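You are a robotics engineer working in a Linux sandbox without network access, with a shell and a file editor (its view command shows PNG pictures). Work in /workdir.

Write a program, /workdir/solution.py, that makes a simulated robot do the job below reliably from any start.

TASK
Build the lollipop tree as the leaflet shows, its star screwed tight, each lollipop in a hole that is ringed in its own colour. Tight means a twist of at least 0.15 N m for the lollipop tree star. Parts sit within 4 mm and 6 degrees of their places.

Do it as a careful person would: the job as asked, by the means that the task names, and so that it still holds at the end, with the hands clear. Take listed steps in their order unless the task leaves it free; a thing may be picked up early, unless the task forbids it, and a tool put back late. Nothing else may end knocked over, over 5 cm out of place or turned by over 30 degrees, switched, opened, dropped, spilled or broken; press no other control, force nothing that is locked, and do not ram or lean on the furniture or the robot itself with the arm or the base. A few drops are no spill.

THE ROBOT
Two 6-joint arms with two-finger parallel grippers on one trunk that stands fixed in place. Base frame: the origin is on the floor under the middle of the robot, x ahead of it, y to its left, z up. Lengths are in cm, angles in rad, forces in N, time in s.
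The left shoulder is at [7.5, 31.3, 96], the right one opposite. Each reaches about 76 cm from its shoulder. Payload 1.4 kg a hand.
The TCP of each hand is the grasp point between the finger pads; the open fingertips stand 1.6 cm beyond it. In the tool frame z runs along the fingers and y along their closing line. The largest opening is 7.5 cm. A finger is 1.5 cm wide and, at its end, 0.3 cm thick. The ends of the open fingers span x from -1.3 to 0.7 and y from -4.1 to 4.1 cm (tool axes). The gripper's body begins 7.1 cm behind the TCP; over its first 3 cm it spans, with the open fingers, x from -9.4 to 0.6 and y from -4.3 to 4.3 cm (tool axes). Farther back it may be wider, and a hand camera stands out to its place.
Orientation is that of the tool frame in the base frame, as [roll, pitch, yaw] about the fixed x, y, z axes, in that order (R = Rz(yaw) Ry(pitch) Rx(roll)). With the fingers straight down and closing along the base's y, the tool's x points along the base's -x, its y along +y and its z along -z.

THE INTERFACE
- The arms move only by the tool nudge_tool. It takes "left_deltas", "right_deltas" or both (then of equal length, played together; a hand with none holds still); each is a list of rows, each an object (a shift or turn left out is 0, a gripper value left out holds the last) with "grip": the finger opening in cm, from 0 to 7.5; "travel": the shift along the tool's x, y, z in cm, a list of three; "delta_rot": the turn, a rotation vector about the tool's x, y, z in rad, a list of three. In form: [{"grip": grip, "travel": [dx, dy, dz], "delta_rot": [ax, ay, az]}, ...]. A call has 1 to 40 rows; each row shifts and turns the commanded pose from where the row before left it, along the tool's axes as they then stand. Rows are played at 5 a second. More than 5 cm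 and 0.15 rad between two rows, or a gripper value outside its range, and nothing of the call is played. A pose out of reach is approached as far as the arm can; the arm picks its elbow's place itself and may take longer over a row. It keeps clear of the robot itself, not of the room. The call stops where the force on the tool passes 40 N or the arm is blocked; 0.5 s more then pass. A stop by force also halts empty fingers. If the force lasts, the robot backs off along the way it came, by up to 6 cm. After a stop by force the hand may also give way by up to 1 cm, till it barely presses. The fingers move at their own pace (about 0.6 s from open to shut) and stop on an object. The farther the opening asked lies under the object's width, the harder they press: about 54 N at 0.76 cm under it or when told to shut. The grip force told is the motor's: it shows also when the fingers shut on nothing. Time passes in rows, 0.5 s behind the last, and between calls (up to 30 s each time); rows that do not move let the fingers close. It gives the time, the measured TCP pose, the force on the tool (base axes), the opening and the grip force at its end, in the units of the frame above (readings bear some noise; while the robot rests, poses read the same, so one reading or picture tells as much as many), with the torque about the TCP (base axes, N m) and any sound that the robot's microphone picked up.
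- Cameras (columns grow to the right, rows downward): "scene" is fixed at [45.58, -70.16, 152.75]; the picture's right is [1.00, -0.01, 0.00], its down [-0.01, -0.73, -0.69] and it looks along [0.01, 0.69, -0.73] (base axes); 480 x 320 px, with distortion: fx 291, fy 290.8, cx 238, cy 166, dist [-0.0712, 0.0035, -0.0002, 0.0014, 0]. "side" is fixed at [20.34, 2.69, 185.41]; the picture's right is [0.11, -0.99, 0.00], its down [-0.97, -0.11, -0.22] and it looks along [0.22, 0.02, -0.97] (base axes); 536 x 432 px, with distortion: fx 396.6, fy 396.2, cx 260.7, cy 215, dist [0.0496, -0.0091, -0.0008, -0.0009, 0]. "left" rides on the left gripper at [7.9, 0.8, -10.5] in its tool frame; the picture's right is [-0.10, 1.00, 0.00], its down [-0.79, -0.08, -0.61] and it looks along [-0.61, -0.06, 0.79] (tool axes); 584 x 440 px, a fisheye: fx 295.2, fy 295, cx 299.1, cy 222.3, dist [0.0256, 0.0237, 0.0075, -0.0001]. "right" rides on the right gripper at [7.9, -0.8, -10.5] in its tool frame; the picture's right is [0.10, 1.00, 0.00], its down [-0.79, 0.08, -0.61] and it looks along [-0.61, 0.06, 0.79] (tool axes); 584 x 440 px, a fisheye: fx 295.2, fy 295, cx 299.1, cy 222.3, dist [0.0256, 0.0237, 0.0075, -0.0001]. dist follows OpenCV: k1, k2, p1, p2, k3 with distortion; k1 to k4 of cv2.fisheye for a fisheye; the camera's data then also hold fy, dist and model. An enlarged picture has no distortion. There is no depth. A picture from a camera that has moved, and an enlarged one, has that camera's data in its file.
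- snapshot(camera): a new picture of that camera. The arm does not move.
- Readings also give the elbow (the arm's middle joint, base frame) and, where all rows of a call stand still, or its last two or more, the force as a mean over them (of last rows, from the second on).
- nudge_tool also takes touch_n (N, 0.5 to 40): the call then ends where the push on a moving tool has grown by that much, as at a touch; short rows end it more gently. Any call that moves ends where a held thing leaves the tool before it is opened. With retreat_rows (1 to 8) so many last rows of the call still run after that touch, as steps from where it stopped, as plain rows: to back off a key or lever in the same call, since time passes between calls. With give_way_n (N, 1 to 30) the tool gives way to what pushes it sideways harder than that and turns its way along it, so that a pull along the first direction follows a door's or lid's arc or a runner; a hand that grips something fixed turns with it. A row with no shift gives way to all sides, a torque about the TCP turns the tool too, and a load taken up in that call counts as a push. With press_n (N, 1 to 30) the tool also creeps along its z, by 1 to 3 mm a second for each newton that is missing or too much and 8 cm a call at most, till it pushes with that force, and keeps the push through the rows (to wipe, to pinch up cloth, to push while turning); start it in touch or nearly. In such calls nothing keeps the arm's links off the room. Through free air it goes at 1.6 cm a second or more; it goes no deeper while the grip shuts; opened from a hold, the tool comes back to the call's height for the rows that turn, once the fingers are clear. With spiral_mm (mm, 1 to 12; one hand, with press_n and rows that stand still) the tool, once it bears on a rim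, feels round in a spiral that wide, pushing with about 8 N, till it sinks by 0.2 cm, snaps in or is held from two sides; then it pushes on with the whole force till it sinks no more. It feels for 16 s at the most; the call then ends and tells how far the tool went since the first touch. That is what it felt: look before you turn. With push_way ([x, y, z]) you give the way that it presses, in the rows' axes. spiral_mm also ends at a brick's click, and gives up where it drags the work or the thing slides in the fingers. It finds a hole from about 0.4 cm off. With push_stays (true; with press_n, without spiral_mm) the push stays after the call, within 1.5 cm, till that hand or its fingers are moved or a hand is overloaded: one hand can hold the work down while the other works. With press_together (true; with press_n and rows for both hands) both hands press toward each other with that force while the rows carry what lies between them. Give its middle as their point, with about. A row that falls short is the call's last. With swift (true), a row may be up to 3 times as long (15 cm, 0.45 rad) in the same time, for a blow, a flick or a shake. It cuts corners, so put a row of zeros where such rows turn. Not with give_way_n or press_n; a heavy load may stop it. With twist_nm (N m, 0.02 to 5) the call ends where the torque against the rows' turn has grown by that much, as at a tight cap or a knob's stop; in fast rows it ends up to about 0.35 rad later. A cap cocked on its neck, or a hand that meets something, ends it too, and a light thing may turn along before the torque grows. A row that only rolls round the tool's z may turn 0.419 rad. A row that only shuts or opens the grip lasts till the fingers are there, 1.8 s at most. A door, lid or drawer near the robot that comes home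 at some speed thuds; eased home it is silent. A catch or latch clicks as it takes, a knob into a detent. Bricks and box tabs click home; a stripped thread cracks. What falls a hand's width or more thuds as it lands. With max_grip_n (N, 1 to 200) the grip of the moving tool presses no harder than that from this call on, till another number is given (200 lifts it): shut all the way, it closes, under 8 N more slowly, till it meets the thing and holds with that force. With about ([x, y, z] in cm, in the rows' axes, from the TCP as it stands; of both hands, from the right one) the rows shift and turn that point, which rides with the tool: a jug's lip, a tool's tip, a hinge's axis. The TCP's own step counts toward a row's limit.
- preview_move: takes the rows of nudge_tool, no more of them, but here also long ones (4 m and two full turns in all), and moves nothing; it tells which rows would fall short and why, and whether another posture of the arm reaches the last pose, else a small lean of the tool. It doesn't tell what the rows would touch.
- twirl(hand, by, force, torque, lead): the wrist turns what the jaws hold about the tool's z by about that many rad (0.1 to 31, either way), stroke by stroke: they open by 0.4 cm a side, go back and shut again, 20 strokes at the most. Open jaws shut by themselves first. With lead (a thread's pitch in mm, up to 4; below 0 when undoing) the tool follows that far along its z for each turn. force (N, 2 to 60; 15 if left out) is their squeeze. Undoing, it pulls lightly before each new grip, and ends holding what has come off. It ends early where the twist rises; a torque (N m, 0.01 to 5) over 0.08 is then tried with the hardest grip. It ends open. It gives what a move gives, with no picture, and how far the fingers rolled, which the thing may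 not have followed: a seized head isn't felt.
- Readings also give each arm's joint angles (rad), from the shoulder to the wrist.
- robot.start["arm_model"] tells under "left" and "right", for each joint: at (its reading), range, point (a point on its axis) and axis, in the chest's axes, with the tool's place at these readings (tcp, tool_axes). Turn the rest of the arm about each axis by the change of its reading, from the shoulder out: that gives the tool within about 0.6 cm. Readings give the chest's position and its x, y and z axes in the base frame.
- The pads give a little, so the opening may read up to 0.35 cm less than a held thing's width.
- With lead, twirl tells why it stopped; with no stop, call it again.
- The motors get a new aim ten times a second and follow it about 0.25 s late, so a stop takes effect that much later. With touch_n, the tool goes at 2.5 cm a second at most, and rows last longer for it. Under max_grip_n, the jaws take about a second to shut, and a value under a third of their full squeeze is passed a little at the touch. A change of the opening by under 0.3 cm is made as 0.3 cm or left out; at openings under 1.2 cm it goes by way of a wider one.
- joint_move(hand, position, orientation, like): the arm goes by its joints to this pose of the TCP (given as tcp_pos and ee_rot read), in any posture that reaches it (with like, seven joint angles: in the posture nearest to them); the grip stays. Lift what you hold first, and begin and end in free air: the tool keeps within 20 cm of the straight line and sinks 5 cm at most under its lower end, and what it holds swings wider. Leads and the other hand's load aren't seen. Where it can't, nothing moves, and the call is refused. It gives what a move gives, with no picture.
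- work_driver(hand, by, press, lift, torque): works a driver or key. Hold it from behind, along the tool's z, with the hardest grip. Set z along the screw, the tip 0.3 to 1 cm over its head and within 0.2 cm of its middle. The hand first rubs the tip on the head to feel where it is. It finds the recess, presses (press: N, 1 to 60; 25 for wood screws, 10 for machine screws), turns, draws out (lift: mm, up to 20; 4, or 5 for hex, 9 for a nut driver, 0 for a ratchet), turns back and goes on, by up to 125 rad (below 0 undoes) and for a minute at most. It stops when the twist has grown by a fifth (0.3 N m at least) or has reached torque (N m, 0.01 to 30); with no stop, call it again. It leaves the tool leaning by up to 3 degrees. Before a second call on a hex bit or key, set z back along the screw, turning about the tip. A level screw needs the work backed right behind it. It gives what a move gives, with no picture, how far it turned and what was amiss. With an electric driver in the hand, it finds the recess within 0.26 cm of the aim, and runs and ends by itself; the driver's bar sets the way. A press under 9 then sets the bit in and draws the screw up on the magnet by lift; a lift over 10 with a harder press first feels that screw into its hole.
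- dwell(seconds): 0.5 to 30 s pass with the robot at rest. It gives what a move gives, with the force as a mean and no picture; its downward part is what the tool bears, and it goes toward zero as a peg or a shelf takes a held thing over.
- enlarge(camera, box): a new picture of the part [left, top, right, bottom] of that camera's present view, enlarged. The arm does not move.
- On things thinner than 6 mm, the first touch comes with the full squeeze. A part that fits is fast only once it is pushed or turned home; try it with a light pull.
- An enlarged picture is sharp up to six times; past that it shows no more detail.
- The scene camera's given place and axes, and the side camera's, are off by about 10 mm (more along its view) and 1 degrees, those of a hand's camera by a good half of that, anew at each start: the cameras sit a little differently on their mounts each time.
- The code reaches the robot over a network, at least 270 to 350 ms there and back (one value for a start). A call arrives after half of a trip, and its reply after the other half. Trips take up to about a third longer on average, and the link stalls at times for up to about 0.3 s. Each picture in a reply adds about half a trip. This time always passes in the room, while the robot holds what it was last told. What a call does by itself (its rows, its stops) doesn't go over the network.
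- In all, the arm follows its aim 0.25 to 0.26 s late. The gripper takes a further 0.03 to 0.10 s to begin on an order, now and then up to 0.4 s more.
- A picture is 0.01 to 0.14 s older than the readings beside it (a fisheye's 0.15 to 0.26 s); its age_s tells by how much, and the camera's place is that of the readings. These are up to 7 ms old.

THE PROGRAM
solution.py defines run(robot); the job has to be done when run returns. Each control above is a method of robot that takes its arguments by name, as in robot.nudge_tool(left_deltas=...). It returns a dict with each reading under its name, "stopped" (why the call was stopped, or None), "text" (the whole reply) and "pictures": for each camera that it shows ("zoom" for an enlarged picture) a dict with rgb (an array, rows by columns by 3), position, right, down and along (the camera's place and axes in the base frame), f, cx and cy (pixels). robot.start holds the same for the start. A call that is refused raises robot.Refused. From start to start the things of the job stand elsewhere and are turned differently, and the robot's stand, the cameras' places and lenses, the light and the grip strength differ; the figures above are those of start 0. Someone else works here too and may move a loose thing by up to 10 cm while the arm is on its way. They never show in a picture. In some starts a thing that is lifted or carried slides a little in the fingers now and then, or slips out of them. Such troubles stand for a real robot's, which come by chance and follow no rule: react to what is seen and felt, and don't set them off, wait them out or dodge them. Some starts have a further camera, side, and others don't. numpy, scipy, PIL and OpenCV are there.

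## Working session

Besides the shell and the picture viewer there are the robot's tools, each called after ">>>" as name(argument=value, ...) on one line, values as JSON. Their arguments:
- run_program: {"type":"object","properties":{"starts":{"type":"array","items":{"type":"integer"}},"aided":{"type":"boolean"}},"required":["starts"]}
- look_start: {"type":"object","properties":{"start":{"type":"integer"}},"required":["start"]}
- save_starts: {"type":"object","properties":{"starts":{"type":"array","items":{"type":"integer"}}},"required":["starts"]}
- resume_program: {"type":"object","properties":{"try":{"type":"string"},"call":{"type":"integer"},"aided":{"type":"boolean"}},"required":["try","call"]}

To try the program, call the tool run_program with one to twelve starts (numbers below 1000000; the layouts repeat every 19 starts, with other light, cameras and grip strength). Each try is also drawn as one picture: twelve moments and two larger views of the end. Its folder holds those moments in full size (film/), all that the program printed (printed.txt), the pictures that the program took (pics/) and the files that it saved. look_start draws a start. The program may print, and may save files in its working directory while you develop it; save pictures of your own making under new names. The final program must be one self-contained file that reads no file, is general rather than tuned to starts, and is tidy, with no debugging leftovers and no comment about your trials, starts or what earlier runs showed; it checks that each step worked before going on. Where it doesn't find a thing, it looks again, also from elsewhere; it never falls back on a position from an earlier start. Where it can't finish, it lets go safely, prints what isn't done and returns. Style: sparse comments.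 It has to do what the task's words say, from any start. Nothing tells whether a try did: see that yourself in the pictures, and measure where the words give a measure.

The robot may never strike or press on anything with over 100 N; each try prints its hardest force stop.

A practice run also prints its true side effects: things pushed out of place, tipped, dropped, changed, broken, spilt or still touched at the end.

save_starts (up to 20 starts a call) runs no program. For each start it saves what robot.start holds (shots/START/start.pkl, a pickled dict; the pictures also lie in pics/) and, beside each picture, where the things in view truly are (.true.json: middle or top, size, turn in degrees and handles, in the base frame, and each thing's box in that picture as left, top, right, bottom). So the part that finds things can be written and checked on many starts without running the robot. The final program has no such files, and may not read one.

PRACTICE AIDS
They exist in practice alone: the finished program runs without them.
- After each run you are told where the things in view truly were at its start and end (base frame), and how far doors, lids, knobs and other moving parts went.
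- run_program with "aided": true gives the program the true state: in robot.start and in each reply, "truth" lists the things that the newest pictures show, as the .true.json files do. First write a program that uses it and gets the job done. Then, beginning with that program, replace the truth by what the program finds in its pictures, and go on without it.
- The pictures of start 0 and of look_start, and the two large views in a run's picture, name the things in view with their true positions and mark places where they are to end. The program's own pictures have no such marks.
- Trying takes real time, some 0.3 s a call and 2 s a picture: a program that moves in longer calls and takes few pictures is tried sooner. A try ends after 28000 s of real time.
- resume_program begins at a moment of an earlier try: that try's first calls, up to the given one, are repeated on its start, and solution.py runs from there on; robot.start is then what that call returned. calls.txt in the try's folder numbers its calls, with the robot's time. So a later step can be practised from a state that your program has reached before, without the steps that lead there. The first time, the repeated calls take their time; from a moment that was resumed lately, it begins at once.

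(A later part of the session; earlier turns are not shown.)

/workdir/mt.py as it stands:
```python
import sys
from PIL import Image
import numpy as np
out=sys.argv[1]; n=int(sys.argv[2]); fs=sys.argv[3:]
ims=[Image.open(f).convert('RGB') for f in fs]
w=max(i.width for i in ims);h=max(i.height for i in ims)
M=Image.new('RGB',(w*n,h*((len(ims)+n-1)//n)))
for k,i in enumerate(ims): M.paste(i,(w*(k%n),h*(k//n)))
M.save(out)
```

```bash
cd /workdir; cat runs/003*/printed.txt; ls runs/003*/pics
```

```text
zero 1.0 [23.24, 49.43, 99.78] [3.13, 0.0, -3.141] [-0.7, 1.0, -0.1] 7.5 [] None 1798431933.046095
clock: 1.0
left_tcp_pos: [23.24, 49.43, 99.78]
left_ee_rot: [3.13, 0.0, -3.141]
left_ft_force: [-0.7, 1.0, -0.1]
left_mean force: [-0.06, -0.39, -0.05]
left_torque: [0.02, 0.01, 0.0]
left_grip_width: 7.5
left_finger_force: 0.0
left_joint angles: [-0.726, 0.065, 0.0, 1.689, 1.381, 1.581, -0.726]
left_elbow: [8.8, 32.51, 122.29]
right_tcp_pos: [28.57, -42.67, 97.03]
right_ee_rot: [-3.129, 0.002, 3.138]
right_ft_force: [-0.4, -1.1, -0.9]
right_mean force: [-0.31, -0.16, -0.25]
right_torque: [-0.01, -0.02, -0.01]
right_grip_width: 7.5
right_finger_force: 0.1
right_joint angles: [-0.435, 0.093, 0.0, 1.768, 1.274, 1.581, -0.431]
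right_elbow: [10.0, -31.9, 122.32]
left joints allow a turn about the tool's z of: [1.222, -2.967]
chest position: [-0.01, -0.02, 96.01]
chest axes: [[1.0, 0.0, 0.0], [0.0, 1.0, 0.0], [0.0, 0.0, 1.0]]
dict_keys(['stopped', 'text', 'clock', 'left_tcp_pos', 'left_ee_rot', 'left_ft_force', 'left_mean force', 'left_torque', 'left_grip_width', 'left_finger_force', 'left_joint angles', 'left_elbow', 'right_tcp_pos', 'right_ee_rot', 'right_ft_force', 'right_mean force', 'right_torque', 'right_grip_width', 'right_finger_force', 'right_joint angles', 'right_elbow', "left joints allow a turn about the tool's z of", 'chest position', 'chest axes', 'pictures'])
zero 2.0 [23.24, 49.43, 99.78] [3.13, 0.0, -3.141] [-0.3, -0.3, -0.6] 7.5 [] None 1798431933.7643259
-16,-16 4.5 [39.23, 33.39, 99.65] [3.138, 0.004, 3.14] [-7.4, -0.1, -3.8] 7.5 [] None 1798431935.5392404
dwell 6.4 [39.26, 33.39, 99.65] [3.138, 0.005, 3.14] [-1.5, 0.2, 0.0] 7.5 [] None 1798431936.704743
clock: 6.4
left_tcp_pos: [39.26, 33.39, 99.65]
left_ee_rot: [3.138, 0.005, 3.14]
left_ft_force: [-1.5, 0.2, 0.0]
left_mean force: [-1.95, 0.1, -0.59]
left_torque: [-0.04, -0.02, -0.04]
left_grip_width: 7.5
left_finger_force: 0.0
left_joint angles: [-0.087, 0.417, 0.0, 1.253, 1.466, 1.574, -0.089]
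left_elbow: [18.61, 31.1, 120.1]
right_tcp_pos: [28.57, -42.67, 97.03]
right_ee_rot: [-3.129, 0.002, 3.138]
right_ft_force: [-0.3, 0.0, -1.1]
right_mean force: [-0.15, -0.08, -0.02]
right_torque: [0.0, 0.0, -0.01]
right_grip_width: 7.5
right_finger_force: 0.0
right_joint angles: [-0.435, 0.093, 0.0, 1.768, 1.274, 1.581, -0.431]
right_elbow: [10.0, -31.9, 122.32]
chest position: [-0.01, -0.02, 96.01]
chest axes: [[1.0, 0.0, 0.0], [0.0, 1.0, 0.0], [0.0, 0.0, 1.0]]
zero 7.5 [39.27, 33.39, 99.65] [3.138, 0.005, 3.14] [-2.3, -0.8, -0.9] 7.5 [] None 1798431937.6216333
y+.1 8.7 [39.27, 33.43, 99.64] [3.138, 0.005, -3.141] [-2.0, 0.3, -0.8] 7.5 [] None 1798431938.3716187
y+.1 9.8 [39.27, 33.47, 99.66] [3.138, 0.005, -3.141] [-2.6, -1.4, -1.0] 7.5 [] None 1798431939.1180604
y+.1 11.0 [39.26, 33.52, 99.74] [3.136, 0.005, -3.141] [-2.2, -1.0, -1.6] 7.5 [] None 1798431939.9555404
y+.1 12.1 [39.28, 33.57, 99.74] [3.136, 0.007, 3.142] [-1.5, -0.1, -0.5] 7.5 [] None 1798431940.6579576
y+.1 13.2 [39.27, 33.76, 99.73] [3.136, 0.005, -3.142] [2.5, -0.9, 1.1] 7.5 [] None 1798431941.6443088
y+.1 14.3 [39.28, 33.79, 99.7] [3.136, 0.005, -3.142] [0.4, -0.6, 0.4] 7.5 [] None 1798431942.404259
y-.1 15.4 [39.28, 33.79, 99.7] [3.136, 0.005, -3.142] [-0.4, 0.0, 1.3] 7.5 [] None 1798431943.1840427
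y-.1 16.5 [39.26, 33.72, 99.7] [3.136, 0.004, -3.142] [-1.9, -0.3, -0.1] 7.5 [] None 1798431943.8561766
y-.1 17.6 [39.3, 33.62, 99.72] [3.136, 0.005, 3.138] [3.0, 0.7, 1.7] 7.5 [] None 1798431944.4963193
y-.1 18.6 [39.27, 33.63, 99.67] [3.136, 0.003, 3.14] [-0.7, -0.3, 0.7] 7.5 [] None 1798431945.3388987
y-.1 19.7 [39.19, 33.49, 99.57] [3.138, 0.0, 3.14] [0.1, 0.1, 0.6] 7.5 [] None 1798431946.0897963
y-.1 20.8 [39.18, 33.39, 99.54] [3.138, -0.001, -3.142] [-3.7, -0.9, -1.7] 7.5 [] None 1798431946.9699314
z+.3 21.9 [39.23, 33.36, 99.34] [3.138, 0.0, 3.14] [3.1, 0.7, 2.8] 7.5 [] None 1798431947.7903438
z+.3 23.0 [39.21, 33.34, 99.01] [3.138, -0.001, 3.14] [1.4, -0.2, 0.8] 7.5 [] None 1798431948.617646
z+.3 24.1 [39.2, 33.34, 98.64] [3.138, -0.005, 3.14] [1.8, -0.2, 0.7] 7.5 [] None 1798431949.5871542
z-.3 25.1 [39.23, 33.33, 98.93] [3.138, -0.002, 3.14] [-2.4, -0.4, -1.9] 7.5 [] None 1798431950.3378265
z-.3 26.2 [39.26, 33.36, 99.2] [3.138, 0.0, 3.14] [-0.7, 0.6, -0.8] 7.5 [] None 1798431951.068255
z-.3 27.2 [39.27, 33.36, 99.59] [3.137, 0.002, 3.14] [-2.1, 0.8, -1.0] 7.5 [] None 1798431951.787879
left hand would fall short: row 1 (row 1: joint 4 at its end (1 is at the shoulder); short by 37.1 cm and 0.0 rad; no clear posture reaches the last pose from here) dict_keys(['stopped', 'text', 'left hand would fall short', 'pictures'])
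Traceback (most recent call last):
  File "solution.py", line 19, in run
    r=robot.joint_move(hand='left',position=[40,15,100],orientation=[np.pi,0,np.pi]);show(r,'jm');print(r['text'])
Refused: it found no way there; nothing moved
000_left.json
000_left.png
000_right.json
000_right.png
000_scene.json
000_scene.png
000_side.json
000_side.png
```

```bash
cd /workdir; mkdir -p dev; cat > dev/x0.py <<'E'
import numpy as np, cv2, time, pickle
from scipy.spatial.transform import Rotation as Rot
np.set_printoptions(precision=2,suppress=True,linewidth=160)
def rv(v): return Rot.from_rotvec(v).as_matrix()
def unit(v): return np.asarray(v,float)/np.linalg.norm(v)
class Cam:
    def __init__(s,p):
        s.rgb=p['rgb'];s.p=np.array(p['position'],float)
        s.R=Rot.from_matrix(np.array([p['right'],p['down'],p['along']]).T).as_matrix()
        s.f=np.array([p['f'],p.get('fy',p['f'])]);s.c=np.array([p['cx'],p['cy']]);s.model=p.get('model');s.d=p.get('dist')
    def px(s,P):
        q=(np.asarray(P,float)-s.p)@s.R
        if s.model=='fisheye':
            r=np.hypot(q[...,0],q[...,1])+1e-9;t=np.arctan2(r,q[...,2]);k=s.d
            xy=q[...,:2]*(t*(1+k[0]*t**2+k[1]*t**4+k[2]*t**6+k[3]*t**8)/r)[...,None]
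        else:
            xy=q[...,:2]/q[...,2:]
            if s.model:
                r2=(xy**2).sum(-1)[...,None];xy=xy*(1+s.d[0]*r2+s.d[1]*r2**2)
        return xy*s.f+s.c
def zoom(robot,name,cam,P,rad):
    c=cam.px(P);n=np.linalg.norm(P-cam.p);h=cam.f[0]*rad/n
    H,W=cam.rgb.shape[:2]
    b=[max(0,c[0]-h),max(0,c[1]-h*H/W),min(W,c[0]+h),min(H,c[1]+h*H/W)]
    return robot.enlarge(camera=name,box=[int(x) for x in b])
def tool(yaw,tilt=0,roll=0):
    return rv([0,0,yaw])@rv([0,-tilt,0])@np.diag([-1.,1,-1])@rv([0,0,roll])
class Arm:
    def __init__(s,robot,h):
        s.r=robot;s.h=h;s.last=robot.start;s.p,s.R=s.pose()
    def pose(s,r=None):
        r=r or s.last
        return np.array(r[s.h+'_tcp_pos']),Rot.from_euler('xyz',r[s.h+'_ee_rot']).as_matrix()
    def go(s,p=None,R=None,step=4,**kw):
        p=s.p if p is None else np.array(p,float);R=s.R if R is None else R
        w=Rot.from_matrix(s.R.T@R).as_rotvec()
        n=int(max(np.linalg.norm(p-s.p)/step,np.linalg.norm(w)/.13))+1
        rows=[{'travel':list((s.R@rv(w*i/n)).T@(p-s.p)/n),'delta_rot':list(w/n)} for i in range(n)]
        s.last=s.r.nudge_tool(**{s.h+'_deltas':rows},**kw);s.p,s.R=p,R
        a,b=s.pose()
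        print(s.h,p,'err',a-p,np.degrees(Rot.from_matrix(b@R.T).as_rotvec()),'F',s.last[s.h+'_ft_force'],s.last['stopped'])
        if s.last['stopped']: s.p,s.R=a,b
        return s.last
    def grip(s,g,**kw):
        s.last=s.r.nudge_tool(**{s.h+'_deltas':[{'grip':g}]},**kw)
        print('grip',g,s.last[s.h+'_grip_width'],s.last[s.h+'_finger_force'])
E
cat dev/x0.py > solution.py; cat >> solution.py <<'E'
def run(robot):
    t=time.time()
    L=Arm(robot,'left');R=Arm(robot,'right')
    L.go([20,48,102],tool(0));R.go([22,-46,101],tool(0))
    c=Cam(robot.start['pictures']['side'])
    b=[t for t in robot.start['truth'] if 'pink' in t['name'] and t['tilt']<5 and t['centre'][1]<0]
    x=max([t['centre'][0] for t in b])
    zoom(robot,'side',c,np.array([x-8,34,75]),32)
    zoom(robot,'side',c,np.array([x-8,-24,75]),28)
    print(t,time.time())
E
```

```text
(no output)
```

>>> run_program(starts=[1,2,3,6,7,8,10,11,15,16,17,18], aided=true)

```text
start 1: the program ran to its end; ended at 5 s after 4 calls; force stops 0; side effects: none; picture: runs/004_start1/film.png
truly, at the start (base frame, cm): lollipop tree trunk middle [23.0, 31.3, 82.0], turned 64.0 degrees; lollipop tree upper tier middle [32.5, 38.0, 76.4], turned -90.0 degrees; lollipop tree bead middle [33.0, -11.0, 76.2], turned -90.0 degrees; red ball lollipop middle [47.7, 42.3, 76.2], turned -8.0 degrees; orange ball lollipop middle [51.6, -17.4, 79.3], turned -90.0 degrees; green ball lollipop middle [44.4, -23.6, 79.3], turned -90.0 degrees; blue ball lollipop middle [39.5, 25.4, 76.2], turned 0.0 degrees; purple ball lollipop middle [38.2, -32.6, 76.2], turned 22.0 degrees; red ball lollipop middle [69.5, 17.5, 74.9], turned 8.0 degrees; orange ball lollipop middle [42.1, 38.7, 76.2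], turned 166.0 degrees; green ball lollipop middle [51.6, -29.4, 79.3], turned -90.0 degrees; blue ball lollipop middle [34.6, 48.2, 75.3], turned -178.0 degrees; purple ball lollipop middle [41.4, 49.4, 76.2], turned -76.0 degrees; pink ball lollipop middle [54.2, -36.4, 75.3], turned 85.0 degrees; pink ball lollipop middle [49.1, 47.6, 76.2], turned -118.0 degrees; pink ball lollipop middle [51.4, -11.4, 79.3], turned -90.0 degrees
truly, at the end (base frame, cm): lollipop tree trunk middle [23.0, 31.3, 82.0], turned 64.0 degrees; lollipop tree upper tier middle [32.5, 38.0, 76.4], turned -90.0 degrees; lollipop tree bead middle [33.0, -11.0, 76.2], turned -90.0 degrees; red ball lollipop middle [47.7, 42.3, 76.2], turned -8.0 degrees; orange ball lollipop middle [51.6, -17.4, 79.3], turned -90.0 degrees; green ball lollipop middle [44.4, -23.6, 79.3], turned -90.0 degrees; blue ball lollipop middle [39.5, 25.4, 76.2], turned 0.0 degrees; purple ball lollipop middle [38.2, -32.6, 76.2], turned 22.0 degrees; red ball lollipop middle [69.5, 17.5, 74.9], turned 8.0 degrees; orange ball lollipop middle [42.1, 38.7, 76.2], turned 166.0 degrees; green ball lollipop middle [51.6, -29.4, 79.3], turned -90.0 degrees; blue ball lollipop middle [34.6, 48.2, 75.3], turned -178.0 degrees; purple ball lollipop middle [41.4, 49.4, 76.2], turned -76.0 degrees; pink ball lollipop middle [54.2, -36.4, 75.3], turned 85.0 degrees; pink ball lollipop middle [49.1, 47.6, 76.2], turned -118.0 degrees; pink ball lollipop middle [51.4, -11.4, 79.3], turned -90.0 degrees
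left [ 20.  48. 102.] err [-0.17  0.06  0.1 ] [0.49 0.4  0.2 ] F [-1.7, -2.7, -0.4] None
right [ 22. -46. 101.] err [-0.07 -0.14  0.34] [-0.78  0.29  0.21] F [-1.5, 2.4, -1.0] None
1798432063.3578405 1798432067.3974464

start 2: the program ran to its end; ended at 4 s after 4 calls; force stops 0; side effects: none; picture: runs/004_start2/film.png
truly, at the start (base frame, cm): lollipop tree trunk middle [37.3, 20.5, 82.9], turned -50.0 degrees; lollipop tree upper tier middle [43.3, 33.6, 76.4], turned 44.0 degrees; lollipop tree bead middle [43.0, -21.0, 76.2], turned -90.0 degrees; red ball lollipop middle [55.3, 40.5, 76.2], turned -40.0 degrees; orange ball lollipop middle [57.7, -46.1, 76.2], turned -113.0 degrees; green ball lollipop middle [54.4, -33.6, 79.3], turned -90.0 degrees; blue ball lollipop middle [66.7, 31.9, 76.2], turned -25.0 degrees; purple ball lollipop middle [66.6, -44.4, 76.2], turned -121.0 degrees; red ball lollipop middle [45.6, 19.9, 76.2], turned 46.0 degrees; orange ball lollipop middle [56.7, 19.1, 76.1], turned -172.0 degrees; green ball lollipop middle [61.6, -39.4, 79.3], turned -90.0 degrees; blue ball lollipop middle [61.6, 21.4, 79.3], turned -90.0 degrees; purple ball lollipop middle [54.6, 27.6, 79.3], turned -90.0 degrees; pink ball lollipop middle [54.6, -21.5, 79.3], turned -90.0 degrees; pink ball lollipop middle [60.5, 41.9, 76.2], turned 30.0 degrees; pink ball lollipop middle [61.4, -21.4, 79.3], turned -90.0 degrees
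truly, at the end (base frame, cm): lollipop tree trunk middle [37.3, 20.5, 82.9], turned -50.0 degrees; lollipop tree upper tier middle [43.3, 33.6, 76.4], turned 44.0 degrees; lollipop tree bead middle [43.0, -21.0, 76.2], turned -90.0 degrees; red ball lollipop middle [55.3, 40.5, 76.2], turned -40.0 degrees; orange ball lollipop middle [57.7, -46.1, 76.2], turned -113.0 degrees; green ball lollipop middle [54.4, -33.6, 79.3], turned -90.0 degrees; blue ball lollipop middle [66.7, 31.9, 76.2], turned -25.0 degrees; purple ball lollipop middle [66.6, -44.4, 76.2], turned -121.0 degrees; red ball lollipop middle [45.6, 19.9, 76.2], turned 46.0 degrees; orange ball lollipop middle [56.7, 19.1, 76.1], turned -172.0 degrees; green ball lollipop middle [61.6, -39.4, 79.3], turned -90.0 degrees; blue ball lollipop middle [61.6, 21.4, 79.3], turned -90.0 degrees; purple ball lollipop middle [54.6, 27.6, 79.3], turned -90.0 degrees; pink ball lollipop middle [54.6, -21.5, 79.3], turned -90.0 degrees; pink ball lollipop middle [60.5, 41.9, 76.2], turned 30.0 degrees; pink ball lollipop middle [61.4, -21.4, 79.3], turned -90.0 degrees
left [ 20.  48. 102.] err [-0.12  0.23 -0.06] [0.09 0.29 0.38] F [0.1, -0.8, -0.7] None
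right [ 22. -46. 101.] err [ 0.22 -0.22  0.01] [-0.02  0.11  0.02] F [5.0, -2.2, 3.2] None
1798432025.8424103 1798432029.0343199

start 3: the program ran to its end; ended at 5 s after 4 calls; force stops 0; side effects: none; picture: runs/004_start3/film.png
truly, at the start (base frame, cm): lollipop tree trunk middle [33.9, 25.9, 82.9], turned -30.0 degrees; lollipop tree upper tier middle [34.9, 42.2, 76.4], turned 60.0 degrees; lollipop tree bead middle [38.0, -11.0, 76.2], turned -90.0 degrees; red ball lollipop middle [57.3, 46.8, 76.2], turned -114.0 degrees; orange ball lollipop middle [56.6, -17.4, 79.3], turned -90.0 degrees; green ball lollipop middle [44.3, -32.2, 76.2], turned 90.0 degrees; blue ball lollipop middle [42.7, 27.3, 76.2], turned 25.0 degrees; purple ball lollipop middle [56.6, -23.4, 79.3], turned -90.0 degrees; red ball lollipop middle [59.4, 26.6, 76.2], turned 18.0 degrees; orange ball lollipop middle [53.2, 39.0, 76.2], turned 10.0 degrees; green ball lollipop middle [59.5, -32.9, 76.2], turned -15.0 degrees; blue ball lollipop middle [56.6, 31.4, 79.3], turned -90.0 degrees; purple ball lollipop middle [47.3, 51.3, 76.2], turned -50.0 degrees; pink ball lollipop middle [49.6, -11.5, 79.3], turned -90.0 degrees; pink ball lollipop middle [46.8, 42.5, 76.2], turned 72.0 degrees; pink ball lollipop middle [56.4, -11.4, 79.3], turned -90.0 degrees
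truly, at the end (base frame, cm): lollipop tree trunk middle [33.9, 25.9, 82.9], turned -30.0 degrees; lollipop tree upper tier middle [34.9, 42.2, 76.4], turned 60.0 degrees; lollipop tree bead middle [38.0, -11.0, 76.2], turned -90.0 degrees; red ball lollipop middle [57.3, 46.8, 76.2], turned -114.0 degrees; orange ball lollipop middle [56.6, -17.4, 79.3], turned -90.0 degrees; green ball lollipop middle [44.3, -32.2, 76.2], turned 90.0 degrees; blue ball lollipop middle [42.7, 27.3, 76.2], turned 25.0 degrees; purple ball lollipop middle [56.6, -23.4, 79.3], turned -90.0 degrees; red ball lollipop middle [59.4, 26.6, 76.2], turned 18.0 degrees; orange ball lollipop middle [53.2, 39.0, 76.2], turned 10.0 degrees; green ball lollipop middle [59.5, -32.9, 76.2], turned -15.0 degrees; blue ball lollipop middle [56.6, 31.4, 79.3], turned -90.0 degrees; purple ball lollipop middle [47.3, 51.3, 76.2], turned -50.0 degrees; pink ball lollipop middle [49.6, -11.5, 79.3], turned -90.0 degrees; pink ball lollipop middle [46.8, 42.5, 76.2], turned 72.0 degrees; pink ball lollipop middle [56.4, -11.4, 79.3], turned -90.0 degrees
left [ 20.  48. 102.] err [-0.33  0.2   0.05] [0.61 0.35 0.32] F [-1.6, -3.4, -3.0] None
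right [ 22. -46. 101.] err [-0.12 -0.24 -0.38] [-0.21  0.29 -0.26] F [0.2, 0.9, -2.1] None
1798432045.173068 1798432049.140185

start 6: the program ran to its end; ended at 5 s after 4 calls; force stops 0; side effects: none; picture: runs/004_start6/film.png
truly, at the start (base frame, cm): lollipop tree trunk middle [33.9, 25.9, 82.9], turned 59.0 degrees; lollipop tree upper tier middle [22.1, 42.3, 76.4], turned -171.0 degrees; lollipop tree bead middle [28.0, -11.0, 76.2], turned -90.0 degrees; red ball lollipop middle [43.0, 48.9, 76.2], turned 60.0 degrees; orange ball lollipop middle [43.5, -35.3, 75.3], turned 19.0 degrees; green ball lollipop middle [28.4, -32.0, 76.2], turned -20.0 degrees; blue ball lollipop middle [26.5, 28.9, 76.2], turned -59.0 degrees; purple ball lollipop middle [46.6, -23.4, 79.3], turned -90.0 degrees; red ball lollipop middle [46.8, 23.8, 77.3], turned -10.0 degrees; orange ball lollipop middle [40.2, 29.9, 78.0], turned 61.0 degrees; green ball lollipop middle [50.2, -35.5, 76.2], turned -152.0 degrees; blue ball lollipop middle [44.1, 35.6, 75.8], turned -9.0 degrees; purple ball lollipop middle [40.6, 42.0, 76.2], turned 91.0 degrees; pink ball lollipop middle [39.6, -11.5, 79.3], turned -90.0 degrees; pink ball lollipop middle [35.3, 50.4, 76.2], turned -69.0 degrees; pink ball lollipop middle [34.5, -35.1, 76.2], turned -113.0 degrees
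truly, at the end (base frame, cm): lollipop tree trunk middle [33.9, 25.9, 82.9], turned 59.0 degrees; lollipop tree upper tier middle [22.1, 42.3, 76.4], turned -171.0 degrees; lollipop tree bead middle [28.0, -11.0, 76.2], turned -90.0 degrees; red ball lollipop middle [43.0, 48.9, 76.2], turned 60.0 degrees; orange ball lollipop middle [43.5, -35.3, 75.3], turned 19.0 degrees; green ball lollipop middle [28.4, -32.0, 76.2], turned -20.0 degrees; blue ball lollipop middle [26.5, 28.9, 76.2], turned -59.0 degrees; purple ball lollipop middle [46.6, -23.4, 79.3], turned -90.0 degrees; red ball lollipop middle [46.8, 23.8, 77.3], turned -10.0 degrees; orange ball lollipop middle [40.2, 29.9, 78.0], turned 61.0 degrees; green ball lollipop middle [50.2, -35.5, 76.2], turned -152.0 degrees; blue ball lollipop middle [44.1, 35.6, 75.8], turned -9.0 degrees; purple ball lollipop middle [40.6, 42.0, 76.2], turned 91.0 degrees; pink ball lollipop middle [39.6, -11.5, 79.3], turned -90.0 degrees; pink ball lollipop middle [35.3, 50.4, 76.2], turned -69.0 degrees; pink ball lollipop middle [34.5, -35.1, 76.2], turned -113.0 degrees
left [ 20.  48. 102.] err [-0.15  0.03 -0.15] [0.26 0.   0.09] F [-1.3, -2.7, -3.1] None
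right [ 22. -46. 101.] err [ 0.06  0.24 -0.06] [0.09 0.4  0.09] F [-1.3, 3.8, -3.2] None
1798432043.9946682 1798432048.6529968

start 7: the program ran to its end; ended at 3 s after 4 calls; force stops 0; side effects: none; picture: runs/004_start7/film.png
truly, at the start (base frame, cm): lollipop tree trunk middle [33.5, 26.5, 82.9], turned 147.0 degrees; lollipop tree upper tier middle [32.4, 39.0, 76.4], turned -105.0 degrees; lollipop tree bead middle [38.0, -11.0, 76.2], turned -90.0 degrees; red ball lollipop middle [51.6, 38.4, 76.2], turned -145.0 degrees; orange ball lollipop middle [56.6, -17.4, 79.3], turned -90.0 degrees; green ball lollipop middle [51.9, -32.8, 76.2], turned -132.0 degrees; blue ball lollipop middle [61.7, 25.8, 76.2], turned -55.0 degrees; purple ball lollipop middle [56.6, -23.4, 79.3], turned -90.0 degrees; red ball lollipop middle [56.4, 25.6, 79.3], turned -90.0 degrees; orange ball lollipop middle [56.0, 50.4, 76.2], turned 45.0 degrees; green ball lollipop middle [56.6, -29.4, 79.3], turned -90.0 degrees; blue ball lollipop middle [52.3, 31.4, 76.2], turned -178.0 degrees; purple ball lollipop middle [51.1, 43.1, 76.2], turned 30.0 degrees; pink ball lollipop middle [45.1, -35.2, 75.3], turned 47.0 degrees; pink ball lollipop middle [47.1, 32.4, 76.2], turned -8.0 degrees; pink ball lollipop middle [56.4, -11.4, 79.3], turned -90.0 degrees
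truly, at the end (base frame, cm): lollipop tree trunk middle [33.5, 26.5, 82.9], turned 147.0 degrees; lollipop tree upper tier middle [32.4, 39.0, 76.4], turned -105.0 degrees; lollipop tree bead middle [38.0, -11.0, 76.2], turned -90.0 degrees; red ball lollipop middle [51.6, 38.4, 76.2], turned -145.0 degrees; orange ball lollipop middle [56.6, -17.4, 79.3], turned -90.0 degrees; green ball lollipop middle [51.9, -32.8, 76.2], turned -132.0 degrees; blue ball lollipop middle [61.7, 25.8, 76.2], turned -55.0 degrees; purple ball lollipop middle [56.6, -23.4, 79.3], turned -90.0 degrees; red ball lollipop middle [56.4, 25.6, 79.3], turned -90.0 degrees; orange ball lollipop middle [56.0, 50.4, 76.2], turned 45.0 degrees; green ball lollipop middle [56.6, -29.4, 79.3], turned -90.0 degrees; blue ball lollipop middle [52.3, 31.4, 76.2], turned -178.0 degrees; purple ball lollipop middle [51.1, 43.1, 76.2], turned 30.0 degrees; pink ball lollipop middle [45.1, -35.2, 75.3], turned 47.0 degrees; pink ball lollipop middle [47.1, 32.4, 76.2], turned -8.0 degrees; pink ball lollipop middle [56.4, -11.4, 79.3], turned -90.0 degrees
left [ 20.  48. 102.] err [0.05 0.09 0.  ] [0.32 0.   0.09] F [3.3, 1.2, 2.2] None
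right [ 22. -46. 101.] err [ 0.09 -0.08 -0.31] [-0.21  0.52  0.03] F [1.1, -1.9, -1.1] None
1798432040.4611404 1798432043.8670416

start 8: the program ran to its end; ended at 6 s after 4 calls; force stops 0; side effects: none; picture: runs/004_start8/film.png
truly, at the start (base frame, cm): lollipop tree trunk middle [36.4, 22.4, 82.9], turned 42.0 degrees; lollipop tree upper tier middle [27.5, 33.0, 76.4], turned -90.0 degrees; lollipop tree bead middle [32.3, -38.0, 76.2], turned 16.0 degrees; red ball lollipop middle [38.2, 39.7, 76.2], turned 160.0 degrees; orange ball lollipop middle [48.2, -40.6, 75.3], turned -38.0 degrees; green ball lollipop middle [39.4, -28.6, 79.3], turned -90.0 degrees; blue ball lollipop middle [21.3, 23.4, 76.2], turned 167.0 degrees; purple ball lollipop middle [40.0, -39.3, 76.2], turned 138.0 degrees; red ball lollipop middle [45.5, 8.8, 78.0], turned -161.0 degrees; orange ball lollipop middle [39.2, 46.2, 75.3], turned 134.0 degrees; green ball lollipop middle [46.6, -34.4, 79.3], turned -90.0 degrees; blue ball lollipop middle [46.7, 42.2, 76.2], turned -112.0 degrees; purple ball lollipop middle [37.6, 33.1, 76.2], turned 160.0 degrees; pink ball lollipop middle [39.6, -16.5, 79.3], turned -90.0 degrees; pink ball lollipop middle [29.5, 43.7, 75.3], turned 175.0 degrees; pink ball lollipop middle [46.4, -16.4, 79.3], turned -90.0 degrees
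truly, at the end (base frame, cm): lollipop tree trunk middle [36.4, 22.4, 82.9], turned 42.0 degrees; lollipop tree upper tier middle [27.5, 33.0, 76.4], turned -90.0 degrees; lollipop tree bead middle [32.3, -38.0, 76.2], turned 16.0 degrees; red ball lollipop middle [38.2, 39.7, 76.2], turned 160.0 degrees; orange ball lollipop middle [48.2, -40.6, 75.3], turned -38.0 degrees; green ball lollipop middle [39.4, -28.6, 79.3], turned -90.0 degrees; blue ball lollipop middle [21.3, 23.4, 76.2], turned 167.0 degrees; purple ball lollipop middle [40.0, -39.3, 76.2], turned 138.0 degrees; red ball lollipop middle [45.5, 8.8, 78.0], turned -161.0 degrees; orange ball lollipop middle [39.2, 46.2, 75.3], turned 134.0 degrees; green ball lollipop middle [46.6, -34.4, 79.3], turned -90.0 degrees; blue ball lollipop middle [46.7, 42.2, 76.2], turned -112.0 degrees; purple ball lollipop middle [37.6, 33.1, 76.2], turned 160.0 degrees; pink ball lollipop middle [39.6, -16.5, 79.3], turned -90.0 degrees; pink ball lollipop middle [29.5, 43.7, 75.3], turned 175.0 degrees; pink ball lollipop middle [46.4, -16.4, 79.3], turned -90.0 degrees
left [ 20.  48. 102.] err [-0.22  0.03  0.09] [0.49 0.17 0.26] F [-1.7, -0.8, -1.5] None
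right [ 22. -46. 101.] err [-0.16 -0.28  0.02] [-0.32  0.29 -0.03] F [-3.4, 4.1, -2.5] None
1798432062.0387917 1798432066.8450463

start 10: the program ran to its end; ended at 7 s after 4 calls; force stops 0; side effects: none; picture: runs/004_start10/film.png
truly, at the start (base frame, cm): lollipop tree trunk middle [34.5, 22.3, 82.9], turned 46.0 degrees; lollipop tree upper tier middle [34.4, 45.5, 76.4], turned -146.0 degrees; lollipop tree bead middle [28.0, -16.0, 76.2], turned -90.0 degrees; red ball lollipop middle [46.1, 41.6, 76.2], turned -122.0 degrees; orange ball lollipop middle [46.6, -22.4, 79.3], turned -90.0 degrees; green ball lollipop middle [42.5, -39.9, 75.3], turned 31.0 degrees; blue ball lollipop middle [39.6, 20.6, 79.3], turned -90.0 degrees; purple ball lollipop middle [46.6, -28.4, 79.3], turned -90.0 degrees; red ball lollipop middle [49.9, 23.3, 76.2], turned 9.0 degrees; orange ball lollipop middle [25.5, 34.3, 76.2], turned -95.0 degrees; green ball lollipop middle [46.6, -34.4, 79.3], turned -90.0 degrees; blue ball lollipop middle [31.9, 32.8, 76.2], turned -49.0 degrees; purple ball lollipop middle [36.8, 33.3, 76.2], turned 175.0 degrees; pink ball lollipop middle [39.6, -16.5, 79.3], turned -90.0 degrees; pink ball lollipop middle [46.6, 32.6, 79.3], turned -90.0 degrees; pink ball lollipop middle [46.4, -16.4, 79.3], turned -90.0 degrees
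truly, at the end (base frame, cm): lollipop tree trunk middle [34.5, 22.3, 82.9], turned 46.0 degrees; lollipop tree upper tier middle [34.4, 45.5, 76.4], turned -146.0 degrees; lollipop tree bead middle [28.0, -16.0, 76.2], turned -90.0 degrees; red ball lollipop middle [46.1, 41.6, 76.2], turned -122.0 degrees; orange ball lollipop middle [46.6, -22.4, 79.3], turned -90.0 degrees; green ball lollipop middle [42.5, -39.9, 75.3], turned 31.0 degrees; blue ball lollipop middle [39.6, 20.6, 79.3], turned -90.0 degrees; purple ball lollipop middle [46.6, -28.4, 79.3], turned -90.0 degrees; red ball lollipop middle [49.9, 23.3, 76.2], turned 9.0 degrees; orange ball lollipop middle [25.5, 34.3, 76.2], turned -95.0 degrees; green ball lollipop middle [46.6, -34.4, 79.3], turned -90.0 degrees; blue ball lollipop middle [31.9, 32.8, 76.2], turned -49.0 degrees; purple ball lollipop middle [36.8, 33.3, 76.2], turned 175.0 degrees; pink ball lollipop middle [39.6, -16.5, 79.3], turned -90.0 degrees; pink ball lollipop middle [46.6, 32.6, 79.3], turned -90.0 degrees; pink ball lollipop middle [46.4, -16.4, 79.3], turned -90.0 degrees
left [ 20.  48. 102.] err [-0.26  0.16 -0.02] [0.61 0.57 0.32] F [-1.7, -3.3, -3.0] None
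right [ 22. -46. 101.] err [-0.19 -0.2  -0.07] [-0.38  0.29 -0.09] F [-2.4, 2.6, -3.9] None
1798432025.4783068 1798432031.5382082

start 11: the program ran to its end; ended at 5 s after 4 calls; force stops 0; side effects: none; picture: runs/004_start11/film.png
truly, at the start (base frame, cm): lollipop tree trunk middle [34.1, 30.5, 77.2], turned -54.0 degrees; lollipop tree upper tier middle [28.3, 36.0, 76.4], turned 21.0 degrees; lollipop tree bead middle [33.0, -16.0, 76.2], turned -90.0 degrees; red ball lollipop middle [44.4, 50.7, 75.3], turned -79.0 degrees; orange ball lollipop middle [39.2, -38.3, 76.2], turned -91.0 degrees; green ball lollipop middle [44.4, -28.6, 79.3], turned -90.0 degrees; blue ball lollipop middle [38.4, 25.3, 75.8], turned 75.0 degrees; purple ball lollipop middle [51.6, -28.4, 79.3], turned -90.0 degrees; red ball lollipop middle [25.4, 23.7, 76.2], turned 161.0 degrees; orange ball lollipop middle [49.0, 21.8, 76.7], turned 14.0 degrees; green ball lollipop middle [50.1, -40.3, 76.2], turned -145.0 degrees; blue ball lollipop middle [46.8, 26.7, 75.8], turned 172.0 degrees; purple ball lollipop middle [44.0, 37.6, 76.2], turned 139.0 degrees; pink ball lollipop middle [44.6, -16.5, 79.3], turned -90.0 degrees; pink ball lollipop middle [51.6, 32.6, 79.3], turned -90.0 degrees; pink ball lollipop middle [51.4, -16.4, 79.3], turned -90.0 degrees
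truly, at the end (base frame, cm): lollipop tree trunk middle [34.1, 30.5, 77.2], turned -54.0 degrees; lollipop tree upper tier middle [28.3, 36.0, 76.4], turned 21.0 degrees; lollipop tree bead middle [33.0, -16.0, 76.2], turned -90.0 degrees; red ball lollipop middle [44.4, 50.7, 75.3], turned -79.0 degrees; orange ball lollipop middle [39.2, -38.3, 76.2], turned -91.0 degrees; green ball lollipop middle [44.4, -28.6, 79.3], turned -90.0 degrees; blue ball lollipop middle [38.4, 25.3, 75.8], turned 75.0 degrees; purple ball lollipop middle [51.6, -28.4, 79.3], turned -90.0 degrees; red ball lollipop middle [25.4, 23.7, 76.2], turned 161.0 degrees; orange ball lollipop middle [49.0, 21.8, 76.7], turned 14.0 degrees; green ball lollipop middle [50.1, -40.3, 76.2], turned -145.0 degrees; blue ball lollipop middle [46.8, 26.7, 75.8], turned 172.0 degrees; purple ball lollipop middle [44.0, 37.6, 76.2], turned 139.0 degrees; pink ball lollipop middle [44.6, -16.5, 79.3], turned -90.0 degrees; pink ball lollipop middle [51.6, 32.6, 79.3], turned -90.0 degrees; pink ball lollipop middle [51.4, -16.4, 79.3], turned -90.0 degrees
left [ 20.  48. 102.] err [-0.15  0.19 -0.03] [0.43 0.57 0.2 ] F [-1.9, -3.5, -4.1] None
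right [ 22. -46. 101.] err [ 0.01  0.   -0.18] [ 0.02  0.17 -0.21] F [2.9, -1.1, 1.2] None
1798432066.5681512 1798432070.711976

start 15: the program ran to its end; ended at 5 s after 4 calls; force stops 0; side effects: none; picture: runs/004_start15/film.png
truly, at the start (base frame, cm): lollipop tree trunk middle [46.5, 29.1, 76.3], turned -179.0 degrees; lollipop tree upper tier middle [37.5, 33.0, 76.4], turned -90.0 degrees; lollipop tree bead middle [38.0, -16.0, 76.2], turned -90.0 degrees; red ball lollipop middle [50.9, 41.6, 76.2], turned 3.0 degrees; orange ball lollipop middle [56.6, -22.4, 79.3], turned -90.0 degrees; green ball lollipop middle [46.4, -39.9, 76.2], turned -163.0 degrees; blue ball lollipop middle [69.1, 21.2, 75.3], turned 0.0 degrees; purple ball lollipop middle [56.6, -28.4, 79.3], turned -90.0 degrees; red ball lollipop middle [28.0, 22.4, 76.2], turned 156.0 degrees; orange ball lollipop middle [45.5, 44.1, 75.3], turned 172.0 degrees; green ball lollipop middle [57.7, -40.5, 76.2], turned 141.0 degrees; blue ball lollipop middle [56.6, 26.4, 79.3], turned -90.0 degrees; purple ball lollipop middle [39.1, 43.5, 76.2], turned -104.0 degrees; pink ball lollipop middle [49.6, -16.5, 79.3], turned -90.0 degrees; pink ball lollipop middle [51.9, 31.5, 76.2], turned 15.0 degrees; pink ball lollipop middle [56.4, -16.4, 79.3], turned -90.0 degrees
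truly, at the end (base frame, cm): lollipop tree trunk middle [46.5, 29.1, 76.3], turned -179.0 degrees; lollipop tree upper tier middle [37.5, 33.0, 76.4], turned -90.0 degrees; lollipop tree bead middle [38.0, -16.0, 76.2], turned -90.0 degrees; red ball lollipop middle [50.9, 41.6, 76.2], turned 3.0 degrees; orange ball lollipop middle [56.6, -22.4, 79.3], turned -90.0 degrees; green ball lollipop middle [46.4, -39.9, 76.2], turned -163.0 degrees; blue ball lollipop middle [69.1, 21.2, 75.3], turned 0.0 degrees; purple ball lollipop middle [56.6, -28.4, 79.3], turned -90.0 degrees; red ball lollipop middle [28.0, 22.4, 76.2], turned 156.0 degrees; orange ball lollipop middle [45.5, 44.1, 75.3], turned 172.0 degrees; green ball lollipop middle [57.7, -40.5, 76.2], turned 141.0 degrees; blue ball lollipop middle [56.6, 26.4, 79.3], turned -90.0 degrees; purple ball lollipop middle [39.1, 43.5, 76.2], turned -104.0 degrees; pink ball lollipop middle [49.6, -16.5, 79.3], turned -90.0 degrees; pink ball lollipop middle [51.9, 31.5, 76.2], turned 15.0 degrees; pink ball lollipop middle [56.4, -16.4, 79.3], turned -90.0 degrees
left [ 20.  48. 102.] err [-0.2   0.03  0.19] [0.38 0.   0.09] F [-0.5, -1.8, -3.8] None
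right [ 22. -46. 101.] err [-0.01 -0.19 -0.19] [ 0.03  0.29 -0.09] F [1.2, -0.2, -1.1] None
1798432044.7476163 1798432048.4880805

start 16: the program ran to its end; ended at 5 s after 4 calls; force stops 0; side effects: none; picture: runs/004_start16/film.png
truly, at the start (base frame, cm): lollipop tree trunk middle [33.0, 20.0, 83.0], turned -90.0 degrees; lollipop tree upper tier middle [33.2, 31.4, 76.4], turned -38.0 degrees; lollipop tree bead middle [33.0, -16.0, 76.2], turned -90.0 degrees; red ball lollipop middle [45.7, 42.0, 76.2], turned -23.0 degrees; orange ball lollipop middle [51.6, -22.4, 79.3], turned -90.0 degrees; green ball lollipop middle [42.3, -37.0, 76.2], turned 88.0 degrees; blue ball lollipop middle [53.4, 45.7, 75.3], turned 127.0 degrees; purple ball lollipop middle [51.6, -28.4, 79.3], turned -90.0 degrees; red ball lollipop middle [60.6, 21.8, 75.3], turned -29.0 degrees; orange ball lollipop middle [44.4, 26.4, 79.3], turned -90.0 degrees; green ball lollipop middle [42.4, -41.3, 76.2], turned -145.0 degrees; blue ball lollipop middle [40.0, 46.2, 75.3], turned -90.0 degrees; purple ball lollipop middle [50.6, 40.8, 76.2], turned 127.0 degrees; pink ball lollipop middle [44.6, -16.5, 79.3], turned -90.0 degrees; pink ball lollipop middle [35.2, 43.7, 76.2], turned 91.0 degrees; pink ball lollipop middle [51.4, -16.4, 79.3], turned -90.0 degrees
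truly, at the end (base frame, cm): lollipop tree trunk middle [33.0, 20.0, 83.0], turned -90.0 degrees; lollipop tree upper tier middle [33.2, 31.4, 76.4], turned -38.0 degrees; lollipop tree bead middle [33.0, -16.0, 76.2], turned -90.0 degrees; red ball lollipop middle [45.7, 42.0, 76.2], turned -23.0 degrees; orange ball lollipop middle [51.6, -22.4, 79.3], turned -90.0 degrees; green ball lollipop middle [42.3, -37.0, 76.2], turned 88.0 degrees; blue ball lollipop middle [53.4, 45.7, 75.3], turned 127.0 degrees; purple ball lollipop middle [51.6, -28.4, 79.3], turned -90.0 degrees; red ball lollipop middle [60.6, 21.8, 75.3], turned -29.0 degrees; orange ball lollipop middle [44.4, 26.4, 79.3], turned -90.0 degrees; green ball lollipop middle [42.4, -41.3, 76.2], turned -145.0 degrees; blue ball lollipop middle [40.0, 46.2, 75.3], turned -90.0 degrees; purple ball lollipop middle [50.6, 40.8, 76.2], turned 127.0 degrees; pink ball lollipop middle [44.6, -16.5, 79.3], turned -90.0 degrees; pink ball lollipop middle [35.2, 43.7, 76.2], turned 91.0 degrees; pink ball lollipop middle [51.4, -16.4, 79.3], turned -90.0 degrees
left [ 20.  48. 102.] err [-0.08 -0.01 -0.17] [0.61 0.   0.09] F [-1.7, -3.3, -2.1] None
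right [ 22. -46. 101.] err [-0.09  0.05 -0.18] [-0.21  0.29 -0.21] F [1.0, 0.9, -0.8] None
1798432060.171675 1798432064.4358702

start 17: the program ran to its end; ended at 5 s after 4 calls; force stops 0; side effects: none; picture: runs/004_start17/film.png
truly, at the start (base frame, cm): lollipop tree trunk middle [33.0, 25.0, 83.0], turned -90.0 degrees; lollipop tree upper tier middle [30.2, 39.4, 76.4], turned -97.0 degrees; lollipop tree bead middle [33.0, -11.0, 76.2], turned -90.0 degrees; red ball lollipop middle [49.6, 43.8, 76.2], turned 177.0 degrees; orange ball lollipop middle [51.6, -17.4, 79.3], turned -90.0 degrees; green ball lollipop middle [59.3, -38.3, 72.5], turned -27.0 degrees; blue ball lollipop middle [37.5, 28.5, 76.2], turned 178.0 degrees; purple ball lollipop middle [44.1, -31.4, 76.2], turned 163.0 degrees; red ball lollipop middle [56.4, 34.2, 76.2], turned -169.0 degrees; orange ball lollipop middle [41.0, 43.4, 76.2], turned 109.0 degrees; green ball lollipop middle [51.6, -29.4, 79.3], turned -90.0 degrees; blue ball lollipop middle [47.4, 38.6, 76.2], turned -168.0 degrees; purple ball lollipop middle [48.2, 51.5, 75.3], turned 110.0 degrees; pink ball lollipop middle [44.6, -11.5, 79.3], turned -90.0 degrees; pink ball lollipop middle [40.1, 51.1, 75.3], turned 139.0 degrees; pink ball lollipop middle [51.4, -11.4, 79.3], turned -90.0 degrees
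truly, at the end (base frame, cm): lollipop tree trunk middle [33.0, 25.0, 83.0], turned -90.0 degrees; lollipop tree upper tier middle [30.2, 39.4, 76.4], turned -97.0 degrees; lollipop tree bead middle [33.0, -11.0, 76.2], turned -90.0 degrees; red ball lollipop middle [49.6, 43.8, 76.2], turned 177.0 degrees; orange ball lollipop middle [51.6, -17.4, 79.3], turned -90.0 degrees; green ball lollipop middle [59.3, -38.3, 72.5], turned -27.0 degrees; blue ball lollipop middle [37.5, 28.5, 76.2], turned 178.0 degrees; purple ball lollipop middle [44.1, -31.4, 76.2], turned 163.0 degrees; red ball lollipop middle [56.4, 34.2, 76.2], turned -169.0 degrees; orange ball lollipop middle [41.0, 43.4, 76.2], turned 109.0 degrees; green ball lollipop middle [51.6, -29.4, 79.3], turned -90.0 degrees; blue ball lollipop middle [47.4, 38.6, 76.2], turned -168.0 degrees; purple ball lollipop middle [48.2, 51.5, 75.3], turned 110.0 degrees; pink ball lollipop middle [44.6, -11.5, 79.3], turned -90.0 degrees; pink ball lollipop middle [40.1, 51.1, 75.3], turned 139.0 degrees; pink ball lollipop middle [51.4, -11.4, 79.3], turned -90.0 degrees
left [ 20.  48. 102.] err [-0.1   0.07  0.16] [0.09 0.23 0.21] F [4.1, 2.0, 3.7] None
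right [ 22. -46. 101.] err [ 0.07  0.07 -0.16] [-0.32  0.29 -0.21] F [3.5, -1.7, 2.0] None
1798432026.2563775 1798432030.2462418

start 18: the program ran to its end; ended at 5 s after 4 calls; force stops 0; side effects: none; picture: runs/004_start18/film.png
truly, at the start (base frame, cm): lollipop tree trunk middle [57.0, 25.8, 82.0], turned -115.0 degrees; lollipop tree upper tier middle [31.1, 47.3, 76.4], turned -23.0 degrees; lollipop tree bead middle [42.6, -33.4, 76.2], turned 2.0 degrees; red ball lollipop middle [42.6, 51.5, 75.3], turned -38.0 degrees; orange ball lollipop middle [51.6, -17.4, 79.3], turned -90.0 degrees; green ball lollipop middle [44.4, -23.6, 79.3], turned -90.0 degrees; blue ball lollipop middle [24.8, 26.1, 76.2], turned -173.0 degrees; purple ball lollipop middle [51.8, -32.8, 76.2], turned -47.0 degrees; red ball lollipop middle [41.6, 25.7, 76.2], turned -15.0 degrees; orange ball lollipop middle [52.9, 48.8, 76.2], turned 52.0 degrees; green ball lollipop middle [35.1, -32.0, 76.2], turned 103.0 degrees; blue ball lollipop middle [51.6, 31.4, 79.3], turned -90.0 degrees; purple ball lollipop middle [48.9, 36.7, 76.2], turned -166.0 degrees; pink ball lollipop middle [44.6, -11.5, 79.3], turned -90.0 degrees; pink ball lollipop middle [39.9, 35.8, 76.2], turned -158.0 degrees; pink ball lollipop middle [51.4, -11.4, 79.3], turned -90.0 degrees
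truly, at the end (base frame, cm): lollipop tree trunk middle [57.0, 25.8, 82.0], turned -115.0 degrees; lollipop tree upper tier middle [31.1, 47.3, 76.4], turned -23.0 degrees; lollipop tree bead middle [42.6, -33.4, 76.2], turned 2.0 degrees; red ball lollipop middle [42.6, 51.5, 75.3], turned -38.0 degrees; orange ball lollipop middle [51.6, -17.4, 79.3], turned -90.0 degrees; green ball lollipop middle [44.4, -23.6, 79.3], turned -90.0 degrees; blue ball lollipop middle [24.8, 26.1, 76.2], turned -173.0 degrees; purple ball lollipop middle [51.8, -32.8, 76.2], turned -47.0 degrees; red ball lollipop middle [41.6, 25.7, 76.2], turned -15.0 degrees; orange ball lollipop middle [52.9, 48.8, 76.2], turned 52.0 degrees; green ball lollipop middle [35.1, -32.0, 76.2], turned 103.0 degrees; blue ball lollipop middle [51.6, 31.4, 79.3], turned -90.0 degrees; purple ball lollipop middle [48.9, 36.7, 76.2], turned -166.0 degrees; pink ball lollipop middle [44.6, -11.5, 79.3], turned -90.0 degrees; pink ball lollipop middle [39.9, 35.8, 76.2], turned -158.0 degrees; pink ball lollipop middle [51.4, -11.4, 79.3], turned -90.0 degrees
left [ 20.  48. 102.] err [-0.12  0.13 -0.06] [0.32 0.   0.38] F [-2.3, -2.0, -3.0] None
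right [ 22. -46. 101.] err [-0.07  0.05 -0.18] [-0.09  0.52 -0.09] F [0.7, 0.5, -0.6] None
1798432022.9214587 1798432027.0922322
```

```bash
cd /workdir; for d in $(ls -d runs/* | tail -12); do tail -1 $d/printed.txt; done;  python3 mt.py a.png 4 $(for d in $(ls -d runs/* | tail -12); do echo $d/pics/003_zoom.png; done); python3 mt.py b.png 4 $(for d in $(ls -d runs/* | tail -12); do echo $d/pics/004_zoom.png; done); ls runs
```

```text
1798432063.3578405 1798432067.3974464
1798432025.4783068 1798432031.5382082
1798432066.5681512 1798432070.711976
1798432044.7476163 1798432048.4880805
1798432060.171675 1798432064.4358702
1798432026.2563775 1798432030.2462418
1798432022.9214587 1798432027.0922322
1798432025.8424103 1798432029.0343199
1798432045.173068 1798432049.140185
1798432043.9946682 1798432048.6529968
1798432040.4611404 1798432043.8670416
1798432062.0387917 1798432066.8450463
002_start0
003_start0
004_start1
004_start10
004_start11
004_start15
004_start16
004_start17
004_start18
004_start2
004_start3
004_start6
004_start7
004_start8Traceback (most recent call last):
  File "/workdir/mt.py", line 5, in <module>
    ims=[Image.open(f).convert('RGB') for f in fs]
         ~~~~~~~~~~^^^
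    fp = builtins.open(filename, "rb")
FileNotFoundError: [Errno 2] No such file or directory: 'runs/004_start10/pics/003_zoom.png'
Traceback (most recent call last):
  File "/workdir/mt.py", line 5, in <module>
    ims=[Image.open(f).convert('RGB') for f in fs]
         ~~~~~~~~~~^^^
FileNotFoundError: [Errno 2] No such file or directory: 'runs/004_start8/pics/004_zoom.png'
```

```bash
cd /workdir
ls runs/004_start10/pics; python3 mt.py a.png 4 runs/004*/pics/001_zoom.png;python3 mt.py b.png 4 runs/004*/pics/002_zoom.png
```

```text
000_left.json
000_left.png
000_right.json
000_right.png
000_scene.json
000_scene.png
000_side.json
000_side.png
004_zoom.json
004_zoom.png
005_zoom.json
005_zoom.pngTraceback (most recent call last):
  File "/workdir/mt.py", line 5, in <module>
    ims=[Image.open(f).convert('RGB') for f in fs]
         ~~~~~~~~~~^^^
    fp = builtins.open(filename, "rb")
FileNotFoundError: [Errno 2] No such file or directory: 'runs/004*/pics/001_zoom.png'
Traceback (most recent call last):
  File "/workdir/mt.py", line 5, in <module>
    ims=[Image.open(f).convert('RGB') for f in fs]
         ~~~~~~~~~~^^^
FileNotFoundError: [Errno 2] No such file or directory: 'runs/004*/pics/002_zoom.png'
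```

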